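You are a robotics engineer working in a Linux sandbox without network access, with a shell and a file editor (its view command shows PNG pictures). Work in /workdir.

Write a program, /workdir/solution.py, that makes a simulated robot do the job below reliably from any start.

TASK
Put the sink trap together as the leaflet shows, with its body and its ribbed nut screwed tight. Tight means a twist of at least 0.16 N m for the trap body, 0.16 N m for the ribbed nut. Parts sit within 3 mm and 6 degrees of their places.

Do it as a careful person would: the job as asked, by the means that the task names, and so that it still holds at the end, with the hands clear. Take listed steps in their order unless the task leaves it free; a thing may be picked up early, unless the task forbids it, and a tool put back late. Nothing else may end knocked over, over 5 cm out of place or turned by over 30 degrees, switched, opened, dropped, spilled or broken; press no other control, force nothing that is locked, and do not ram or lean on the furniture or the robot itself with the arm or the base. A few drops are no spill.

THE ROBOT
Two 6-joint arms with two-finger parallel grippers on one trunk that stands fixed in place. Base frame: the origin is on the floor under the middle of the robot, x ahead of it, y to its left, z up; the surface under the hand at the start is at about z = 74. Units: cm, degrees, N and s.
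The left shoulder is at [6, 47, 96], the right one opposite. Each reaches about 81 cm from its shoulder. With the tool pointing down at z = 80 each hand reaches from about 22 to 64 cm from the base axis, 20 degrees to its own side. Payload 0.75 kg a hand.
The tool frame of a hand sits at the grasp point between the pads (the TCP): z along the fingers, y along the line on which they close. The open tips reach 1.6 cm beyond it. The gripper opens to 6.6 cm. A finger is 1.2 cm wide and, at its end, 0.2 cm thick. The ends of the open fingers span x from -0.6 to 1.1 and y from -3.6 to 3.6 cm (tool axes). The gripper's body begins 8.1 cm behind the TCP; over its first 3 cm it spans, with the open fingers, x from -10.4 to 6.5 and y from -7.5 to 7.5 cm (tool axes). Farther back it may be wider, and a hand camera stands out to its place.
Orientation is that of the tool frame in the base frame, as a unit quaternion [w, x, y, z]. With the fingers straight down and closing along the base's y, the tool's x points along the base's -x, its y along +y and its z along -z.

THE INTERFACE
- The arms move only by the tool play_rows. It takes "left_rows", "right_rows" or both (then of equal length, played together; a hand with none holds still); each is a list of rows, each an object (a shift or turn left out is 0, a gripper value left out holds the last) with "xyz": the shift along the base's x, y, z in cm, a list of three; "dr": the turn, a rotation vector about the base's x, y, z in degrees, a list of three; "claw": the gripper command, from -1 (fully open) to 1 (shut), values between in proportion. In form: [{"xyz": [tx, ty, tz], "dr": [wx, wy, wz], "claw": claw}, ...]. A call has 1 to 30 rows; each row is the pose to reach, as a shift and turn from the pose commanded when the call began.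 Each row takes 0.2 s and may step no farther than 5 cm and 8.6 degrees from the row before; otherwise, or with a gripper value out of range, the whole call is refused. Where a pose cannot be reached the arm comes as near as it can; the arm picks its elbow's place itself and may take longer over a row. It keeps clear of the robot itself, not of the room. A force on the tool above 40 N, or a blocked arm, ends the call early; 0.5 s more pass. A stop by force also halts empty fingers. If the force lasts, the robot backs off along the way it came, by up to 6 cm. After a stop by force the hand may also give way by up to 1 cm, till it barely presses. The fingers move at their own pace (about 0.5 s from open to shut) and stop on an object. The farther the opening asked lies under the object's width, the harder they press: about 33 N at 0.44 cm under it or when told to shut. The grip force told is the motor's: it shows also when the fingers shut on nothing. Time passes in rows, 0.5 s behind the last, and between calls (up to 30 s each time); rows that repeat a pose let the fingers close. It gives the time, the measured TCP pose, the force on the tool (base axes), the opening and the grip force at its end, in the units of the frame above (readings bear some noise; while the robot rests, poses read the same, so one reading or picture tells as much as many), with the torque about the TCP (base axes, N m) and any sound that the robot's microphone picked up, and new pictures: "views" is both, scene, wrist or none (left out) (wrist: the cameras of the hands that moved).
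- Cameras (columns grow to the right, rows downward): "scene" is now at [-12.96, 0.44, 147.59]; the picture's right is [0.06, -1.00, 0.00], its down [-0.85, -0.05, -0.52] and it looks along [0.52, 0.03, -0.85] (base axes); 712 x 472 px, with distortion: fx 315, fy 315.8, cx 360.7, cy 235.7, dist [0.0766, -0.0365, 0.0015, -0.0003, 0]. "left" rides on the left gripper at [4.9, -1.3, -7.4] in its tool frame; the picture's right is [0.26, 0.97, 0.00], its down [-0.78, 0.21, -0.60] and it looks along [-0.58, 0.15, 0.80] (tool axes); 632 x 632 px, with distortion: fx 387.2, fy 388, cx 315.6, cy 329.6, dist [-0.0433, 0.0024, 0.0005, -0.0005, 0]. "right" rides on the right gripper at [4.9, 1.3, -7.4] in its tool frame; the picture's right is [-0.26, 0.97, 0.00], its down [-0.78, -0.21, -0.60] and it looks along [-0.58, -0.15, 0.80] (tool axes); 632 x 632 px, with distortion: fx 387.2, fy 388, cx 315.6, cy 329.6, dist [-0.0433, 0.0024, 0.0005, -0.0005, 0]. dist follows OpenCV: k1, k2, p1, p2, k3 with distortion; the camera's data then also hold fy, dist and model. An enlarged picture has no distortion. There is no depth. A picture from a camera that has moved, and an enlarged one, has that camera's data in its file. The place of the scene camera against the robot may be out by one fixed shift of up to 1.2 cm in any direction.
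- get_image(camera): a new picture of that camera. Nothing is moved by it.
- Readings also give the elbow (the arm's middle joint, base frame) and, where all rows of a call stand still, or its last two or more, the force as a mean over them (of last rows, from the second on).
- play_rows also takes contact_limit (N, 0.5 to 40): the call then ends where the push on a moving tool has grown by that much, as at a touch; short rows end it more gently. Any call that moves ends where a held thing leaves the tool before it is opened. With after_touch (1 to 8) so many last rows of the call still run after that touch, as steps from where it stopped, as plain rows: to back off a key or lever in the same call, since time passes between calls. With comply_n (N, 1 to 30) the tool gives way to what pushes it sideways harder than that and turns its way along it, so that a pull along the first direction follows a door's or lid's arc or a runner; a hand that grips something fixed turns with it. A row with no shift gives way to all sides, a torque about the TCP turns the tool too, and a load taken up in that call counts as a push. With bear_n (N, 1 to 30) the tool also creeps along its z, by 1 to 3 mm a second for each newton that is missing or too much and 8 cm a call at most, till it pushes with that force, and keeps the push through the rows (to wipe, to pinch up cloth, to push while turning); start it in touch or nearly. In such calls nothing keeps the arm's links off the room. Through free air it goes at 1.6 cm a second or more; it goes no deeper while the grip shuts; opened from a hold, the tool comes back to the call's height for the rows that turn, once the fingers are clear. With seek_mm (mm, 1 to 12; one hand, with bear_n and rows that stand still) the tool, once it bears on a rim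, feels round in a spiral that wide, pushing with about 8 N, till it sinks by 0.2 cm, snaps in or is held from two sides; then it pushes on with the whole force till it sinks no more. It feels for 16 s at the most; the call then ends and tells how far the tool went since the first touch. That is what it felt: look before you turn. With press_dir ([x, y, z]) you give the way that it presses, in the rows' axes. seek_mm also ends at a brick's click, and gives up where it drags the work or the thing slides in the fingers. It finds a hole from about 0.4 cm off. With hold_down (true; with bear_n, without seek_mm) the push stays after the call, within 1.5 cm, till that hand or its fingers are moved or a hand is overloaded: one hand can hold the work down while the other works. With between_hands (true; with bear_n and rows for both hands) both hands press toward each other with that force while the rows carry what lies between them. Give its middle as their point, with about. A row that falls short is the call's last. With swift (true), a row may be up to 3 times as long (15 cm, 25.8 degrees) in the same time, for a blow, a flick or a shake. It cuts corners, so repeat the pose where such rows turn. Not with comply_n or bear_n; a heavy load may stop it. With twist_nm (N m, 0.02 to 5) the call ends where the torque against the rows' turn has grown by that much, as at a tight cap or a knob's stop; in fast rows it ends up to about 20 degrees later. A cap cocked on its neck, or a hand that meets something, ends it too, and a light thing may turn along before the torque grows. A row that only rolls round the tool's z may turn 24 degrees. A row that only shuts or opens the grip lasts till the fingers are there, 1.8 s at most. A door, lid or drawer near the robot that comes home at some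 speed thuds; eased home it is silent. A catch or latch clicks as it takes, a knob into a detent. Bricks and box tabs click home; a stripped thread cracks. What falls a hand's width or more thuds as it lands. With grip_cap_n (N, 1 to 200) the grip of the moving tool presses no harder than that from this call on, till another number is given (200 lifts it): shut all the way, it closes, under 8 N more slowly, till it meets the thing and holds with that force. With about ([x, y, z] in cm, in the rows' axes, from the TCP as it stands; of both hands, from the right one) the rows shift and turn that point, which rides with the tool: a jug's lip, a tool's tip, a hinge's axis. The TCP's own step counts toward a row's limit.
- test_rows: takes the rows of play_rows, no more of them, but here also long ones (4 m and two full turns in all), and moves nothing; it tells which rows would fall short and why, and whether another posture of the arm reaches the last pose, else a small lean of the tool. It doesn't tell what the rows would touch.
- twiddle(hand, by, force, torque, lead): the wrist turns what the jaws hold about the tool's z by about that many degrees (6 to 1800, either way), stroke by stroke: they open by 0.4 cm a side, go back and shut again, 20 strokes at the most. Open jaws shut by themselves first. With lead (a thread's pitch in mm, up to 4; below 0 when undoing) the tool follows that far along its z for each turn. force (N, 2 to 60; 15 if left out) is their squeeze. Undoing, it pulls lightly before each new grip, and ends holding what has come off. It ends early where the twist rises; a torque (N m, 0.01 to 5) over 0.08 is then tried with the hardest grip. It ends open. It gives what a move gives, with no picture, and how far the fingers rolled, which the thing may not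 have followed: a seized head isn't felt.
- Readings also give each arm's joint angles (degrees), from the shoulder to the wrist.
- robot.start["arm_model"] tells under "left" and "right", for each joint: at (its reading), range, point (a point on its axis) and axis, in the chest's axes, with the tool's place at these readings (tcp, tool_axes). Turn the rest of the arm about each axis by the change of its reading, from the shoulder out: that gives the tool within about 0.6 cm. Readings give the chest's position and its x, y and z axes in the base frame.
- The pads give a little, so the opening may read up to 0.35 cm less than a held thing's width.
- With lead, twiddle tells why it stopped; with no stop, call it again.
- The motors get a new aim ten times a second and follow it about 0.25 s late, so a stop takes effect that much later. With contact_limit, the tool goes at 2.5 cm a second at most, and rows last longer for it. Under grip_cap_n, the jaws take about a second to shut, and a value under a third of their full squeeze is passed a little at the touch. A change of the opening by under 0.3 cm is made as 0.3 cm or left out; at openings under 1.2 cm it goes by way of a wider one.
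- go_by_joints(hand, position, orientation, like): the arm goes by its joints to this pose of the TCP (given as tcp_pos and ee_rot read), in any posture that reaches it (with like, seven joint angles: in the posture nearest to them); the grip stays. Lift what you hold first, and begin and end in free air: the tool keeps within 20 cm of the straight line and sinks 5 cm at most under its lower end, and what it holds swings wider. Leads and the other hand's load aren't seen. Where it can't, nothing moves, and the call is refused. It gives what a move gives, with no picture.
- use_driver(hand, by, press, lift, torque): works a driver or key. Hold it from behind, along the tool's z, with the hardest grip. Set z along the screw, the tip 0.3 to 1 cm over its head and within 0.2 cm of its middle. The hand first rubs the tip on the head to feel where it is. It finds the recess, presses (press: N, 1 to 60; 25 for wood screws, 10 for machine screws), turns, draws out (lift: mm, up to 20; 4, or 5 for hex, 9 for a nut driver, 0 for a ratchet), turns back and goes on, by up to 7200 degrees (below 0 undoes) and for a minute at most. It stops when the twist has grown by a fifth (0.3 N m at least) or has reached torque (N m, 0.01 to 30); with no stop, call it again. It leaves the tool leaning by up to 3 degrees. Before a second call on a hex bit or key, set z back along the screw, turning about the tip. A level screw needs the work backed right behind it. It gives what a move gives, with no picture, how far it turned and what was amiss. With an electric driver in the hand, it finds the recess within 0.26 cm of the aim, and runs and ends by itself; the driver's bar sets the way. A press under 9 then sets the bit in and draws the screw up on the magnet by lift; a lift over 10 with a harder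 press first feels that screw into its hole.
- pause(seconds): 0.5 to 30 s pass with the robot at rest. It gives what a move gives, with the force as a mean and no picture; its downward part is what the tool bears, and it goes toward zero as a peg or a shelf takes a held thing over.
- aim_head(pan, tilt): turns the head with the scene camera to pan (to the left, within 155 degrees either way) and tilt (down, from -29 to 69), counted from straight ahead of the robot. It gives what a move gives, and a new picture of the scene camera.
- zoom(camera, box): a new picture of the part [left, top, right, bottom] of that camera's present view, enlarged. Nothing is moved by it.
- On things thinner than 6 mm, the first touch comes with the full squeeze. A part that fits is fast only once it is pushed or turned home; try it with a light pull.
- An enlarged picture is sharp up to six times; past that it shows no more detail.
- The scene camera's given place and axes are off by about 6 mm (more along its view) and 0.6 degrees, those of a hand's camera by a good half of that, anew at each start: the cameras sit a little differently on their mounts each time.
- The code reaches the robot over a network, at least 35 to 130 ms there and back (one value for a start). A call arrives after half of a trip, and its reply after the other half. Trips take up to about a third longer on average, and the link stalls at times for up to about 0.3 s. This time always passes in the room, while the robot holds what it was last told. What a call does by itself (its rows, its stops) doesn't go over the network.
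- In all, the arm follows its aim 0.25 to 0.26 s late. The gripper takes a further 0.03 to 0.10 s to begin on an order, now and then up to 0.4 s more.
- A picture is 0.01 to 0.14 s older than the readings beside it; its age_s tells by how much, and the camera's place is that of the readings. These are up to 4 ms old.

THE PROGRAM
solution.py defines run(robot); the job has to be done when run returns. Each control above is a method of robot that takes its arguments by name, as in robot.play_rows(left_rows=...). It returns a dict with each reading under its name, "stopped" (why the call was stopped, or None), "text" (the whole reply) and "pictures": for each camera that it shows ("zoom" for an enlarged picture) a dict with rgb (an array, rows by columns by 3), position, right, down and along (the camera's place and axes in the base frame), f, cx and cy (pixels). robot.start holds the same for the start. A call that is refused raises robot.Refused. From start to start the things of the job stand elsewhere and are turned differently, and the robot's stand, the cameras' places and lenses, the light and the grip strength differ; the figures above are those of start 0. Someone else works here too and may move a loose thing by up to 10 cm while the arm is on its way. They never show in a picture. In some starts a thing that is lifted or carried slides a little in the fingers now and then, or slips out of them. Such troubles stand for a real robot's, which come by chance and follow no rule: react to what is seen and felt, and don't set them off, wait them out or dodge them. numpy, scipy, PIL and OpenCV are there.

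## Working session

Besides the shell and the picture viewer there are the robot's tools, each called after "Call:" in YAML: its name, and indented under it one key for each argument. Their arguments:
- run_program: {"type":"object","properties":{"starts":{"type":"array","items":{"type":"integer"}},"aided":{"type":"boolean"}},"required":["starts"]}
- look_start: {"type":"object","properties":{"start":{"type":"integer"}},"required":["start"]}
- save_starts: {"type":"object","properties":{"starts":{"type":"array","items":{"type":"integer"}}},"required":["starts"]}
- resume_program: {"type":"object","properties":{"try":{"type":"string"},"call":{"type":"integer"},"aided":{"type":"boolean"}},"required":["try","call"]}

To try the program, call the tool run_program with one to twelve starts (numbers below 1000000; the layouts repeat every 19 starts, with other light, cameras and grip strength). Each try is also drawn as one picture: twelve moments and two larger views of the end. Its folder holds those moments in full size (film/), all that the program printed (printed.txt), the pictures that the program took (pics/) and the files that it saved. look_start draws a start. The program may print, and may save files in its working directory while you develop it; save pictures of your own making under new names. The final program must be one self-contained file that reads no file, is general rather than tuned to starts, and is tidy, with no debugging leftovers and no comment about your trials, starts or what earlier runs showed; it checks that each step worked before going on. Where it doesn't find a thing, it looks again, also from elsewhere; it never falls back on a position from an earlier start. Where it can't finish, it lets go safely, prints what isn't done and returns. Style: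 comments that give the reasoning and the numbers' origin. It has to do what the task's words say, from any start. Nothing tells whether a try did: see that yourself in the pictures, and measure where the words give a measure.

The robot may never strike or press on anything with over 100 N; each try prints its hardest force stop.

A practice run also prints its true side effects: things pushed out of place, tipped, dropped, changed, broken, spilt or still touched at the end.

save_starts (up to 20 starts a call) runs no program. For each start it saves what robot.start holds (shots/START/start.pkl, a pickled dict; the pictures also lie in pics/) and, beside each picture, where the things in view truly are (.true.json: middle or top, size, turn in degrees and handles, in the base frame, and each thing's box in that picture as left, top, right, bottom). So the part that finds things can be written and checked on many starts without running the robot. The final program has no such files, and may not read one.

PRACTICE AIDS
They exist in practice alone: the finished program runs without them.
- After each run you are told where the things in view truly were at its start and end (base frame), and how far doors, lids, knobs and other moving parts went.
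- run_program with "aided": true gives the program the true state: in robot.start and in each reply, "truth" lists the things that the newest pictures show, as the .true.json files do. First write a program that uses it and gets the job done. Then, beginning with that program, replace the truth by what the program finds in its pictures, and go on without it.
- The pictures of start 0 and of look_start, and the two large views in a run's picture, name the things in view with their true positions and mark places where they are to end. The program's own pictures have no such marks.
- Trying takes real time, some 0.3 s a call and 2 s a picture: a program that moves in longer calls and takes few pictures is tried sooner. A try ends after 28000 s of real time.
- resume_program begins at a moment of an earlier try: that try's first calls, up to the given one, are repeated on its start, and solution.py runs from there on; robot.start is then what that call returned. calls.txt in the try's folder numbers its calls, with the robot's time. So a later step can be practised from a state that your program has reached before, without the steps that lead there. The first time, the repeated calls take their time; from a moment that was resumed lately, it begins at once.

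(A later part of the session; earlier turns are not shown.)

View /workdir/v/m1.png

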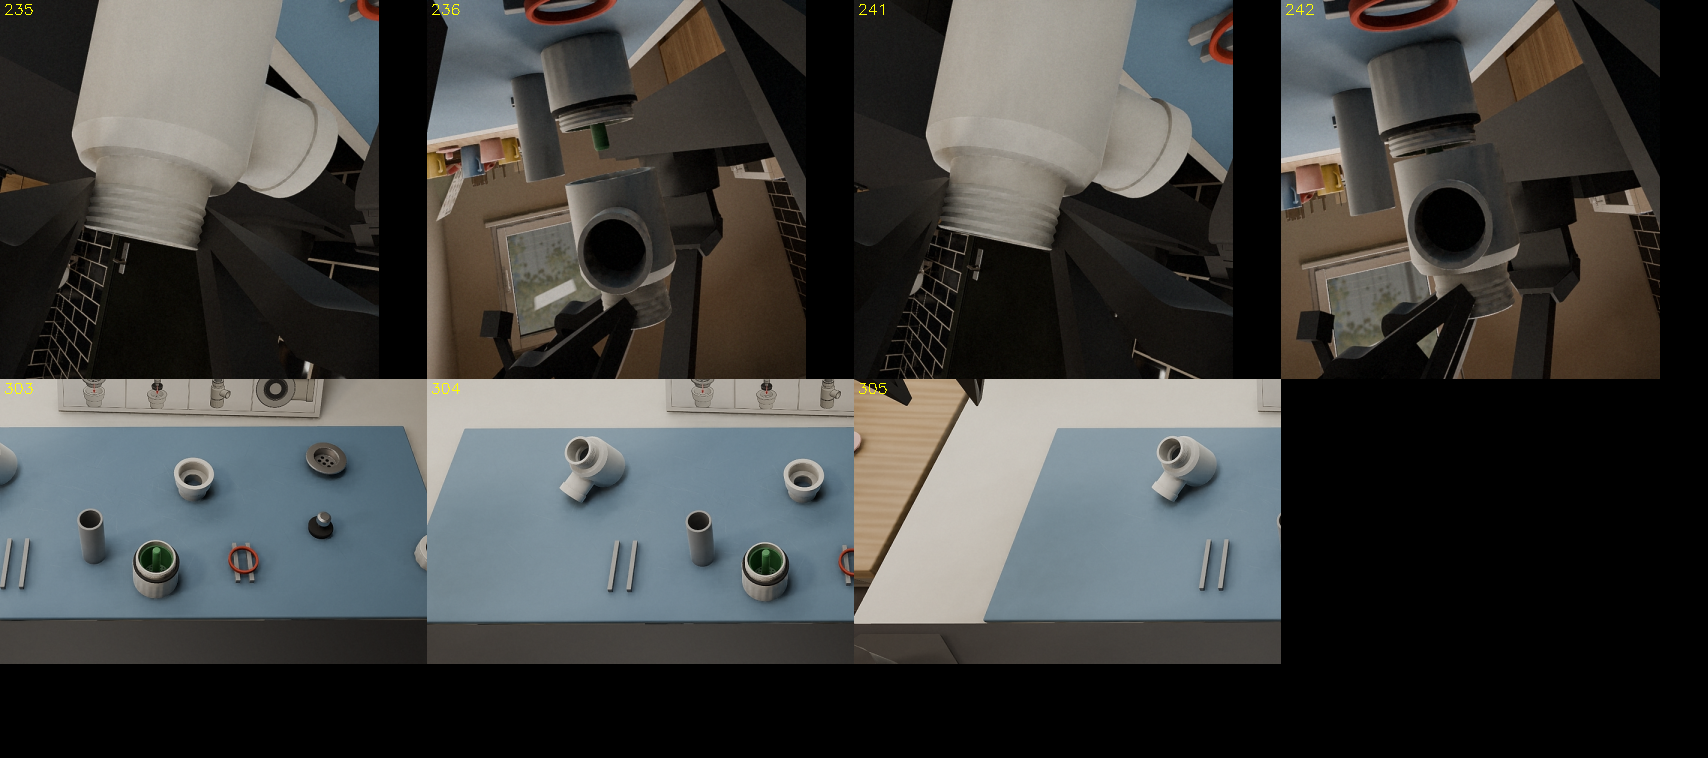

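```bash
cd /workdir && wc -l src/*
```

```text
    95 src/a_geom.py
   187 src/b_shapes.py
   288 src/c_vision.py
   100 src/d_belief.py
   255 src/e_arm.py
   279 src/f_world.py
   225 src/g_plan.py
   261 src/h_hands.py
   437 src/i_job.py
  2127 total
```

```bash
cd /workdir && cat src/a_geom.py src/b_shapes.py
```

```text
import collections
import contextlib
import itertools

import cv2
import numpy as np
from scipy.spatial import ConvexHull
from scipy.spatial.transform import Rotation


class Trouble(Exception):
    """A step didn't work out."""


# ------------------------------------------------------------------------------------------
# Geometry.  Lengths are in cm, angles in degrees, poses are 4 x 4 matrices in the base frame.
# ------------------------------------------------------------------------------------------
UP = np.array([0.0, 0.0, 1.0])
DOWN = np.diag([-1.0, 1.0, -1.0])       # the tool's axes with the fingers straight down


def turn(vector):
    """The rotation matrix of a rotation vector in degrees."""
    return cv2.Rodrigues(np.radians(np.array(vector, float)))[0]


def turn_of(matrix):
    """The rotation vector, in degrees, of a rotation matrix."""
    return np.degrees(Rotation.from_matrix(matrix).as_rotvec())


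def yaw(angle):
    return turn([0, 0, angle])


def pitch(angle):
    return turn([0, angle, 0])


def pose(place=(0, 0, 0), axes=None):
    result = np.eye(4)
    result[:3, 3] = place
    if axes is not None:
        result[:3, :3] = axes
    return result


def inverse(frame):
    return pose(-frame[:3, :3].T @ frame[:3, 3], frame[:3, :3].T)


def apply(frame, points):
    return np.asarray(points, float) @ frame[:3, :3].T + frame[:3, 3]


def about(point, vector, shift=(0, 0, 0)):
    """The motion that turns about a point and then shifts."""
    axes = turn(vector)
    return pose(np.asarray(point) - axes @ point + shift, axes)


def length(vector):
    return float(np.linalg.norm(vector))


def unit(vector):
    return np.asarray(vector, float) / max(length(vector), 1e-12)


def swing(start, end):
    """The shortest rotation vector that takes one direction into another."""
    normal = np.cross(start, end)
    return unit(normal) * np.degrees(np.arctan2(length(normal), np.dot(start, end)))


def lean(frame):
    """By how many degrees a frame's z leans from the vertical."""
    return length(swing(frame[:3, 2], UP))


def upright(frame):
    """The nearest frame whose z is vertical, up or down."""
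    return about(frame[:3, 3], swing(frame[:3, 2], UP * np.sign(frame[2, 2]))) @ frame


def bearing(vector):
    return float(np.degrees(np.arctan2(vector[1], vector[0])))


def heading(angle):
    return np.array([np.cos(np.radians(angle)), np.sin(np.radians(angle)), 0.0])


def wrap(angle):
    return (angle + 180.0) % 360.0 - 180.0


# ------------------------------------------------------------------------------------------
# The parts.  Each is made of turned solids, given by their section (radius, height).
# ------------------------------------------------------------------------------------------
class Lathe:
    """A solid of revolution about its z; the section runs anticlockwise round the material."""

    def __init__(self, section, frame=None, faint=()):
        self.frame = np.eye(4) if frame is None else frame
        self.start = np.array(section, float)
        self.end = np.roll(self.start, -1, 0)
        along = self.end - self.start
        self.normal = along[:, ::-1] * [1, -1] / np.linalg.norm(along, axis=1)[:, None]
        self.faint = faint          # corners that show no line unless they are the silhouette
        self.radius, (self.low, self.high) = self.start[:, 0].max(), np.sort(self.start[:, 1])[[0, -1]]

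    def edges(self, eye, step):
        """Points, tangents and weights of the rims and silhouettes as seen from eye."""
        away, side = np.hypot(eye[0], eye[1]), np.arctan2(eye[1], eye[0])
        points, tangents, weights = [], [], []
        for i, ((r, z), (r2, z2), normal) in enumerate(zip(self.start, self.end, self.normal)):
            if r > 0.05:
                angle = side + np.linspace(0, 2 * np.pi, int(2 * np.pi * r / step) + 8, endpoint=False)
                facing = [n[0] * (away * np.cos(angle - side) - r) + n[1] * (eye[2] - z) > 0
                          for n in (self.normal[i - 1], normal)]
                sharp = self.normal[i - 1] @ normal < 0.9 and i not in self.faint
                weight = np.where(facing[0] ^ facing[1], 1.0, 0.6 * (facing[0] & sharp))
                angle, weight = angle[weight > 0], weight[weight > 0]
                cos, sin = np.cos(angle), np.sin(angle)
                points.append(np.stack([r * cos, r * sin, np.full(len(cos), z)], 1))
                tangents.append(np.stack([-sin, cos, 0 * cos], 1))
                weights.append(weight)
            if normal[0] > 0.2:
                cos = (r - normal[1] * (eye[2] - z) / normal[0]) / max(away, 1e-6)
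                size = np.hypot(r2 - r, z2 - z)
                count = int(round(size / step))
                for angle in (side + np.arccos(cos) * np.array([-1, 1]) if abs(cos) < 1 and count else ()):
                    a, b = (np.array([q * np.cos(angle), q * np.sin(angle), h]) for q, h in ((r, z), (r2, z2)))
                    points.append(a + (np.arange(count)[:, None] + 0.5) / count * (b - a))
                    tangents.append(np.tile((b - a) / size, (count, 1)))
                    weights.append(np.ones(count))
        return np.concatenate(points), np.concatenate(tangents), np.concatenate(weights)

    def hides(self, eye, points):
        """Which points have this solid between themselves and the eye."""
        ray = eye - points
        ray /= np.linalg.norm(ray, axis=1)[:, None]
        # The solid is taken 0.1 mm thinner, so that it doesn't hide its own silhouette.
        (r0, z0), (r1, z1) = (self.start - 0.01 * self.normal).T, (self.end - 0.01 * self.normal).T
        p2 = (points[:, :2] ** 2).sum(1)[:, None]
        pd = (points[:, :2] * ray[:, :2]).sum(1)[:, None]
        d2 = (ray[:, :2] ** 2).sum(1)[:, None]
        pz, dz = points[:, 2:], ray[:, 2:]
        flat = np.abs(z1 - z0) < 1e-6
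        with np.errstate(all="ignore"):
            t = (z0[flat] - pz) / dz
            radius = np.sqrt(p2 + 2 * t * pd + t * t * d2)
            hidden = ((t > 0.04) & ((radius - r0[flat]) * (radius - r1[flat]) < 0)).any(1)
            r0, z0, r1, z1 = r0[~flat], z0[~flat], r1[~flat], z1[~flat]
            slope = (r1 - r0) / (z1 - z0)
            here, grows = r0 + slope * (pz - z0), slope * dz
            a, b, c = d2 - grows ** 2, pd - here * grows, p2 - here ** 2
            root = np.sqrt(b * b - a * c)
            for t in ((-b - root) / a, (-b + root) / a):
                z = pz + t * dz
                hidden |= ((t > 0.04) & ((z - z0) * (z - z1) < 0)).any(1)
        return hidden

    def distance(self, points):
        """From each point to the cylinder round the solid."""
        return np.maximum(np.hypot(points[:, 0], points[:, 1]) - self.radius,
                          np.maximum(self.low - points[:, 2], points[:, 2] - self.high))

    def skin(self):
        """Points about 1 cm apart on the surface."""
        points = []
        for a, b in zip(self.start, self.end):
            for r, z in np.linspace(a, b, int(length(b - a)) + 1, endpoint=False):
                points += [r * heading(angle) + z * UP for angle in np.arange(0, 360, 360 / int(6 * r + 1))]
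        return np.array(points)


class Block:
    """The convex hull of some corners; lines are those of its edges that show as straight ones."""

    def __init__(self, corners, lines=()):
        self.frame = np.eye(4)
        self.corners = np.array(corners, float)
        self.hull = ConvexHull(self.corners)
        self.planes = np.unique(self.hull.equations.round(6), axis=0)
        self.lines = lines
        self.radius, self.high = 0.0, 0.0

    def edges(self, eye, step):
        points, tangents = [np.zeros((0, 3))], [np.zeros((0, 3))]
        for first, second in self.lines:
            a, b = self.corners[first], self.corners[second]
            count = int(length(b - a) / step) + 1
            points.append(a + (np.arange(count)[:, None] + 0.5) / count * (b - a))
            tangents.append(np.tile(unit(b - a), (count, 1)))
        points = np.concatenate(points)
        return points, np.concatenate(tangents), np.ones(len(points))

    def hides(self, eye, points):
        """Clip each line of sight by the faces, taken 0.1 mm farther in: does a piece remain?"""
        here = points @ self.planes[:, :3].T + self.planes[:, 3] + 0.01
        there = self.planes[:, :3] @ eye + self.planes[:, 3] + 0.01
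        with np.errstate(all="ignore"):
            crossing = here / (here - there)
        enters = np.where(here > 0, np.where(there < here, crossing, np.inf), 0).max(1)
        leaves = np.where((there > 0) & (here <= 0), crossing, 1).min(1)
        return enters < leaves

    def distance(self, points):
        return (points @ self.planes[:, :3].T + self.planes[:, 3]).max(1)

    def skin(self):
        points = []
        for a, b, c in self.corners[self.hull.simplices]:
            count = int(max(length(b - a), length(c - a), length(c - b)) / 1.5) + 1
            points += [a + (i * (b - a) + j * (c - a)) / count
                       for i in range(count + 1) for j in range(count + 1 - i)]
        points = np.array(points)
        kept = np.unique(np.round(points / 1.2), axis=0, return_index=True)[1]
        return np.r_[self.corners, points[kept]]


def box(xs, ys, zs):
    return Block([(x, y, z) for x in xs for y in ys for z in zs])


class Shape:
    def __init__(self, name, *solids):
        self.name, self.solids = name, solids
        self.radius, self.height = solids[0].radius, solids[0].high
        self.middle = np.array([0, 0, self.height / 2])
        self.skin = np.concatenate([apply(solid.frame, solid.skin()) for solid in solids])
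        self.centre = (self.skin.min(0) + self.skin.max(0)) / 2        # of the ball round it
        self.size = np.linalg.norm(self.skin - self.centre, axis=1).max()


# The sections were measured by fitting them to enlarged pictures of each part.
OUTLET_HEIGHT, OUTLET_REACH = 3.2, 5.8
BOWL = Shape("bowl", Lathe([(0, 0), (2.77, 0), (2.9, 0.18), (2.9, 4.2), (2.5, 4.2), (2.5, 5.4),
                            (2.4, 5.6), (2.2, 5.6), (2.2, 0.35), (0, 0.35)], faint=(4, 5, 8)))
BASKET = Shape("basket", Lathe([(0, 0), (1.88, 0), (2.1, 4.3), (1.9, 4.3), (1.7, 0.25), (0.5, 0.25),
                                (0.5, 6.7), (0.36, 6.8), (0, 6.8)], faint=(4, 5)))
SEAL = Shape("seal", Lathe([(2.63, 0), (2.84, 0), (2.9, 0.07), (2.9, 0.32), (2.84, 0.4), (2.63, 0.4),
                            (2.56, 0.32), (2.56, 0.07)], faint=range(8)))
BODY = Shape("body", Lathe([(2.66, 0), (2.95, 0), (2.95, 5.2), (2.6, 5.8), (1.97, 5.8), (1.97, 7.94),
                            (1.92, 8), (1.65, 8), (1.65, 5.25), (2.66, 5.25)], faint=(5, 8, 9)),
             Lathe([(1.54, 2.7), (1.7, 2.7), (1.7, 4.8), (1.85, 4.8), (1.85, OUTLET_REACH),
                    (1.54, OUTLET_REACH)], pose([0, 0, OUTLET_HEIGHT], pitch(90)), faint=(0, 1, 2)))
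PIPE = Shape("pipe", Lathe([(1.3, 0), (1.6, 0), (1.6, 8.5), (1.3, 8.5)]))
WASHER = Shape("washer", Lathe([(1.72, 0), (1.9, 0), (1.95, 0.08), (1.95, 0.5), (1.9, 0.6), (1.72, 0.6),
                                (1.64, 0.5), (1.64, 0.08)], faint=range(8)))
NUT = Shape("nut", Lathe([(2.1, 0), (2.46, 0), (2.46, 2.2), (1.66, 2.2), (1.66, 1.92), (2.1, 1.92)]))
SOCKET = Shape("socket", Lathe([(1.7, 0), (2, 0), (2, 2.08), (2.5, 2.08), (2.8, 4), (2.22, 4), (2.1, 3.85),
                                (2.1, 2.1), (1.3, 2.1), (1.3, 1.8), (1.7, 1.8)], faint=(6,)))
GRID = Shape("grid", Lathe([(0, 0), (1.9, 0), (2, 0.3), (2, 1.58), (3, 1.58), (2.9, 1.8), (1.9, 1.8),
                            (1.77, 1.62), (1.77, 0.25), (0, 0.25)], faint=(7,)))
STOPPER = Shape("stopper", Lathe([(0, 0), (1.55, 0), (1.7, 0.8), (1.6, 1), (0.45, 1), (0.45, 1.9),
                                  (0.9, 2.18), (0.9, 3.1), (0.6, 3.3), (0, 3.3)], faint=(2, 4)))
PARTS = (BOWL, BASKET, SEAL, BODY, PIPE, WASHER, NUT, SOCKET, GRID, STOPPER)     # the leaflet's order
RINGS = (SEAL, WASHER)


def finger(side):
    """A finger in the tool frame with the hand shut, as fitted to the hand cameras' pictures."""
    blade = [(0.9, 0, 1.45), (-0.07, 0, 1.45), (0.9, 0.2, 1.45), (-0.07, 0.2, 1.45),
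             (-2.37, 0.63, -5), (2.22, 0.63, -5), (2.22, 2.95, -5), (-2.37, 2.95, -5)]
    knuckle = [(x, y, z) for y in (0.63, 3.3) for x, z in
               ((1.8, -3.9), (2.85, -5), (2.8, -5.8), (2.2, -8.1), (-2.4, -8.1), (-2.4, -5))]
    return Shape("finger", Block(np.multiply(blade, [1, side, 1]), lines=((0, 1), (1, 4), (2, 6))),
                 Block(np.multiply(knuckle, [1, side, 1])))


FINGERS = {side: finger(side) for side in (-1, 1)}
# The rail, the camera in use, the housing opposite it, and the motor up to the wrist.
PALM = Shape("palm", box((-3, 3), (-7.5, 7.5), (-11, -7.5)), box((3, 6.5), (-3, 3), (-11, -7)),
             box((-12, -3), (-3, 3), (-14, -8.1)), box((-4, 4), (-4.5, 4.5), (-22, -11)))
WIDEST = 6.6


def fingers_at(width):
    return [(FINGERS[side], pose([0, side * width / 2, 0])) for side in (-1, 1)]
```

```bash
cd /workdir && cat src/c_vision.py
```

```text
# ------------------------------------------------------------------------------------------
# Seeing: the outlines of known shapes are fitted to the edges of pictures.
# ------------------------------------------------------------------------------------------
MARGIN = 80     # the farthest that an outline is slid, in pixels of a shrunk picture


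class View:
    """One picture, its camera and its edges."""

    def __init__(self, picture):
        self.rgb = np.ascontiguousarray(picture["rgb"])
        self.height, self.width = self.rgb.shape[:2]
        axes = np.array([picture["right"], picture["down"], picture["along"]], float).T
        self.pose = pose(picture["position"], Rotation.from_matrix(axes).as_matrix())
        self.focal = np.array([picture["f"], picture.get("fy") or picture["f"]], float)
        self.centre = np.array([picture["cx"], picture["cy"]], float)
        self.dist = np.array(picture.get("dist", np.zeros(5)), float)
        self._edges, self._layers, self._open = {}, {}, np.ones((self.height, self.width), np.uint8)

    @property
    def place(self):
        return self.pose[:3, 3]

    def project(self, points):
        local = (np.atleast_2d(points) - self.place) @ self.pose[:3, :3]
        x, y = (local[:, :2] / np.maximum(local[:, 2:], 0.3)).T
        k1, k2, p1, p2, k3 = self.dist
        r2 = np.minimum(x * x + y * y, 2.5)     # the lens model folds back far outside the picture
        radial = 1 + r2 * (k1 + r2 * (k2 + r2 * k3))
        bent = np.stack([x * radial + 2 * p1 * x * y + p2 * (r2 + 2 * x * x),
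                         y * radial + p1 * (r2 + 2 * y * y) + 2 * p2 * x * y], 1)
        return bent * self.focal + self.centre

    def rays(self, pixels):
        flat = (np.atleast_2d(pixels) - self.centre) / self.focal
        flat = cv2.undistortPoints(flat.reshape(-1, 1, 2), np.eye(3), self.dist).reshape(-1, 2)
        return np.c_[flat, np.ones(len(flat))] @ self.pose[:3, :3].T

    def on_level(self, pixels, level):
        rays = self.rays(pixels)
        return self.place + rays * ((level - self.place[2]) / rays[:, 2:])

    def scale(self, point):
        """Pixels per cm at a point."""
        return self.focal[0] / max((point - self.place) @ self.pose[:3, 2], 1.0)

    def shows(self, pixels, margin=3):
        return np.all((pixels > margin) & (pixels < np.array([self.width, self.height]) - 1 - margin), 1)

    def off_middle(self, point):
        """How far from the picture's middle a point shows; 1 is the picture's rim."""
        return np.abs(2 * self.project(point)[0] / [self.width, self.height] - 1).max()

    def edges(self, shrink=1):
        """The colour gradient's tensor (xx, xy, yy), in units of the picture's own grain."""
        if shrink not in self._edges:
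            # The logarithm makes an edge in the shade count like one in the light.
            image = np.log(self.rgb.astype(np.float32) + 30)
            if shrink > 1:
                image = cv2.GaussianBlur(image, (0, 0), 0.4 * shrink)[::shrink, ::shrink]
            image = cv2.GaussianBlur(image, (0, 0), 0.9)
            dx, dy = cv2.Sobel(image, -1, 1, 0, scale=1 / 8), cv2.Sobel(image, -1, 0, 1, scale=1 / 8)
            tensor = np.stack([(dx * dx).mean(2), (dx * dy).mean(2), (dy * dy).mean(2)], 2)
            grain = max(3.0 * np.sqrt(np.median(tensor[..., 0] + tensor[..., 2])), 0.012)
            self._edges[shrink] = tensor / np.float32(grain ** 2)
        return self._edges[shrink]

    def layers(self, shrink):
        """How clear an edge each pixel has in each of twelve directions, with a blank margin."""
        if shrink not in self._layers:
            tensor = self.edges(shrink) * self._open[::shrink, ::shrink, None]
            clear = [saturate(edge_strength(tensor, np.cos(angle), np.sin(angle)))
                     for angle in np.arange(12) * np.pi / 12]
            self._layers[shrink] = [np.pad(cv2.GaussianBlur(layer.astype(np.float32), (0, 0), 0.8), MARGIN)
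                                    for layer in clear]
        return self._layers[shrink]

    def blank(self, clouds):
        """Wipe out what shows within the hull of each cloud of points, and 2 pixels round it."""
        mask = np.ones((self.height, self.width), np.uint8)
        for cloud in clouds:
            ahead = cloud[(cloud - self.place) @ self.pose[:3, 2] > 1]
            if len(ahead) > 2:
                cv2.fillConvexPoly(mask, cv2.convexHull(self.project(ahead).round().astype(np.int32)), 0)
        self._open, self._layers = cv2.erode(mask, np.ones((5, 5), np.uint8)), {}

    def tints(self, points):
        """The colours at some points as brightness, red less blue and green, in logarithms, so
        that the light and the camera's cast cancel in the difference of two tints."""
        pixels = self.project(points)
        columns, rows = np.round(pixels[self.shows(pixels)]).astype(int).T
        red, green, blue = colour = np.log(self.rgb[rows, columns] + 10.0).T
        return np.c_[colour.mean(0), red - blue, green - colour.mean(0)]

    def tint(self, points):
        tints = self.tints(points)
        return np.median(tints, 0) if len(tints) else np.full(3, np.inf)


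def edge_strength(tensor, nx, ny):
    """The gradient across a line with this normal, less what runs along it (clutter has both)."""
    xx, xy, yy = tensor[..., 0], tensor[..., 1], tensor[..., 2]
    across = np.maximum(nx * nx * xx + 2 * nx * ny * xy + ny * ny * yy, 0)
    return np.maximum(np.sqrt(across) - 1.5 * np.sqrt(np.maximum(xx + yy - across, 0)), 0)


def saturate(strength):
    return strength ** 2 / (strength ** 2 + 1)


class Thing:
    """Shapes that move as one, at a pose."""

    def __init__(self, members, at):
        self.members = members
        self.shape = members[0][0]
        self.pose = at.copy()
        self.match = self.seen = 0.0        # the share of its visible outline on edges; its length
        self.least_match = 0.0              # that share among the edges that run the worst way
        self.evidence = None                # the normal equations of the last fit

    @property
    def middle(self):
        return apply(self.pose, self.shape.middle)

    def solids(self):
        return [(solid, self.pose @ at @ solid.frame) for shape, at in self.members
                for solid in shape.solids]

    def motion_to(self, other):
        """The shift of its middle and the turn that would bring it to another pose."""
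        return np.r_[apply(other, self.shape.middle) - self.middle,
                     turn_of(other[:3, :3] @ self.pose[:3, :3].T)]

    def may_hide(self, eye, other):
        """Do the balls round the two overlap as seen from eye?"""
        sights = [apply(thing.pose, thing.shape.centre) - eye for thing in (self, other)]
        spans = [np.arcsin(min(1.0, max(shape.size + length(at[:3, 3]) for shape, at in thing.members)
                               / length(sight))) for thing, sight in zip((self, other), sights)]
        return max(spans) > 1.5 or np.arccos(np.clip(unit(sights[0]) @ unit(sights[1]), -1, 1)) < sum(spans)

    def visible(self, view, points, others):
        """Which of its points are in the picture and hidden neither by itself nor by others."""
        keep = view.shows(view.project(points)) & ((points - view.place) @ view.pose[:3, 2] > 1)
        for solid, at in [solid for thing in (self, *others) for solid in thing.solids()]:
            back = inverse(at)
            keep[keep] = ~solid.hides(apply(back, view.place), apply(back, points[keep]))
        return keep

    def face(self, view, others=()):
        """The points of its first shape's surface that show."""
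        points = apply(self.pose, self.shape.skin)
        return points[self.visible(view, points, others)]

    def outline(self, view, others=(), spacing=7.0):
        """Visible edge points: in space, in the picture, their normals there, their weights."""
        step = max(spacing / view.scale(self.middle), 0.08)
        found = []
        for solid, at in self.solids():
            points, tangents, weights = solid.edges(apply(inverse(at), view.place), step)
            found.append((apply(at, points), tangents @ at[:3, :3].T, weights))
        points, tangents, weights = (np.concatenate(column) for column in zip(*found))
        keep = self.visible(view, points, others)
        points, tangents, weights = points[keep], tangents[keep], weights[keep]
        pixels = view.project(points)
        along = view.project(points + 0.01 * tangents) - pixels
        size = np.maximum(np.linalg.norm(along, axis=1), 1e-9)
        normals = np.stack([-along[:, 1], along[:, 0]], 1) / size[:, None]
        # Points that crowd in the picture, where an edge runs away from the camera, count less.
        weights = weights * np.minimum(size / (0.01 * view.scale(self.middle)), 1.0) * step
        return points, pixels, normals, weights


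def nearest_edges(view, pixels, normals, reach):
    """For each point the offset along its normal to the likeliest edge, and how clear that is."""
    shrink = 1 if reach < 7 else 2 if reach < 16 else 4
    half = int(np.ceil(2.2 * reach / shrink)) + 1
    offsets = np.arange(-half, half + 1, dtype=np.float32)
    tensor = 0
    for slide in (-1.5, 0, 1.5):        # three parallel probes average out the grain
        start = pixels / shrink + slide * normals[:, ::-1] * [1, -1]
        grid = (start[:, None] + offsets[None, :, None] * normals[:, None]).astype(np.float32)
        tensor = tensor + cv2.remap(view.edges(shrink), grid, None, cv2.INTER_LINEAR) / 3
    strength = edge_strength(tensor, normals[:, :1], normals[:, 1:])
    before, here, after = strength[:, :-2], strength[:, 1:-1], strength[:, 2:]
    fine = np.clip(0.5 * (before - after) / np.minimum(before - 2 * here + after, -1e-6), -0.5, 0.5)
    where = (offsets[1:-1] + fine) * shrink
    merit = ((here >= before) & (here > after)) * saturate(here) * np.exp(-0.5 * (where / reach) ** 2)
    best = np.argmax(merit * (1 + here) ** 0.25, 1)
    rows = np.arange(len(best))
    return where[rows, best], merit[rows, best]


def slide_search(view, thing, others, reach, grain=0.07):
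    """The three best shifts across the view, up to reach cm, that lay the outline on edges.
    A grain of 0.7 mm resolves the thinnest rims; a coarser one forgives a rougher guess."""
    scale = view.scale(thing.middle)
    shrink = int(max(1, round(scale * grain)))
    _, pixels, normals, weights = thing.outline(view, others, spacing=4.0 * shrink)
    if len(pixels) < 8:
        return []
    span = min(int(np.ceil(reach * scale / shrink)), MARGIN - 1)
    layers = view.layers(shrink)
    bins = np.round(np.arctan2(normals[:, 1], normals[:, 0]) / (np.pi / 12)).astype(int) % 12
    total = np.zeros((2 * span + 1, 2 * span + 1), np.float32)
    for (u, v), k, weight in zip(np.round(pixels / shrink).astype(int) + MARGIN - span, bins, weights):
        total += np.float32(weight) * layers[k][v:v + 2 * span + 1, u:u + 2 * span + 1]
    total /= weights.sum()
    peaks = np.argwhere(total >= cv2.dilate(total, np.ones((5, 5))))
    peaks = peaks[np.argsort(-total[tuple(peaks.T)])[:3]]
    middle = view.project(thing.middle)[0]
    distance = length(thing.middle - view.place)
    result = []
    for row, column in peaks:
        ray = unit(view.rays(middle + np.array([column - span, row - span]) * shrink)[0])
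        # The view is turned, not shifted, onto the edges: that keeps the outline's shape.
        result.append((float(total[row, column]),
                       about(view.place, swing((thing.middle - view.place) / distance, ray))))
    return result


def outline_slope(view, middle, points, pixels, normals):
    """By how many pixels each point of an outline moves outward with a shift and a turn."""
    slope = np.stack([((view.project(points + 0.01 * axis) - pixels) * normals).sum(1)
                      for axis in np.eye(3)], 1) / 0.01
    return np.c_[slope, np.radians(np.cross(points - middle, slope))]


def settle(view, thing, others, expected, doubt, reaches=(0.2, 0.12, 0.07, 0.04, 0.03)):
    """Gauss-Newton steps that pull the outline onto the edges within reach (cm), against a spring
    toward the expected pose that is as soft as the doubt (a covariance) about it."""
    stiffness = np.linalg.inv(doubt)
    thing.match = thing.seen = 0.0
    for reach in reaches:
        middle = thing.middle
        points, pixels, normals, weights = thing.outline(view, others)
        if len(points) < 8:
            return
        scale = view.scale(middle)
        misses, merits = nearest_edges(view, pixels, normals, max(reach * scale, 1.0))
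        # An edge is good to about 0.1 mm plus half a pixel, anew along each cm of outline.
        noise = 0.01 * scale + 0.5
        rows, misses = outline_slope(view, middle, points, pixels, normals) / noise, misses / noise
        robust = weights * merits
        for width in (4.0, 2.0, 1.2, 1.2):
            normal, pull = rows.T @ (rows * robust[:, None]), rows.T @ (robust * misses)
            step = np.linalg.solve(normal + stiffness, pull + stiffness @ thing.motion_to(expected))
            robust = weights * merits / (1 + ((misses - rows @ step) / (width * max(1, reach / 0.05))) ** 2)
        thing.pose = about(middle, step[3:], step[:3]) @ thing.pose
        thing.evidence = normal, pull - normal @ step
    _, pixels, normals, weights = thing.outline(view, others)
    if len(pixels) >= 8:
        merits = nearest_edges(view, pixels, normals, 0.02 * scale + 0.7)[1]
        thing.seen, thing.match = weights.sum(), weights @ merits / weights.sum()
        ways = weights * (normals @ [np.cos(np.arange(8) * np.pi / 8), np.sin(np.arange(8) * np.pi / 8)]).T ** 4
        thing.least_match = (ways @ merits / (ways.sum(1) + 1e-9)).min()


def locate(view, thing, others, doubt):
    """Find a thing near its pose: slide a few likely outlines over the view, settle the best."""
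    expected, middle = thing.pose, thing.middle
    sight = unit(middle - view.place)
    across = np.eye(3) - np.outer(sight, sight)
    reach = 2 * np.sqrt(np.linalg.eigvalsh(across @ doubt[:3, :3] @ across)[-1])
    others = [other for other in others if other.may_hide(view.place, thing)]
    points, pixels, normals, _ = thing.outline(view, others)
    if len(points) < 8:
        return
    # The ways in which the doubt changes the outline's form by more than 0.6 mm are tried out.
    rows = outline_slope(view, middle, points, pixels, normals)
    rows = (rows - normals @ np.linalg.lstsq(normals, rows, rcond=None)[0]) / view.scale(middle)
    root = np.linalg.cholesky(doubt)
    sizes, ways = np.linalg.eigh(root.T @ rows.T @ rows @ root / len(rows))
    found = []
    for motion in [np.zeros(6)] + [share * root @ way for size, way in zip(sizes, ways.T)
                                   if size > 0.06 ** 2 for share in (-0.8, 0.8)]:
        thing.pose = about(middle, motion[3:], motion[:3]) @ expected
        found += [(merit, move @ thing.pose) for merit, move in slide_search(view, thing, others, reach)]
    found.sort(key=lambda entry: -entry[0])
    best = (0.0, 0.0, expected, None)
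    for start in [start for merit, start in found[:4] if merit > 0.7 * found[0][0]] + [expected]:
        thing.pose = start
        settle(view, thing, others, expected, doubt)
        if thing.match > best[0]:
            best = (thing.match, thing.seen, thing.pose, thing.evidence)
    thing.match, thing.seen, thing.pose, thing.evidence = best
```

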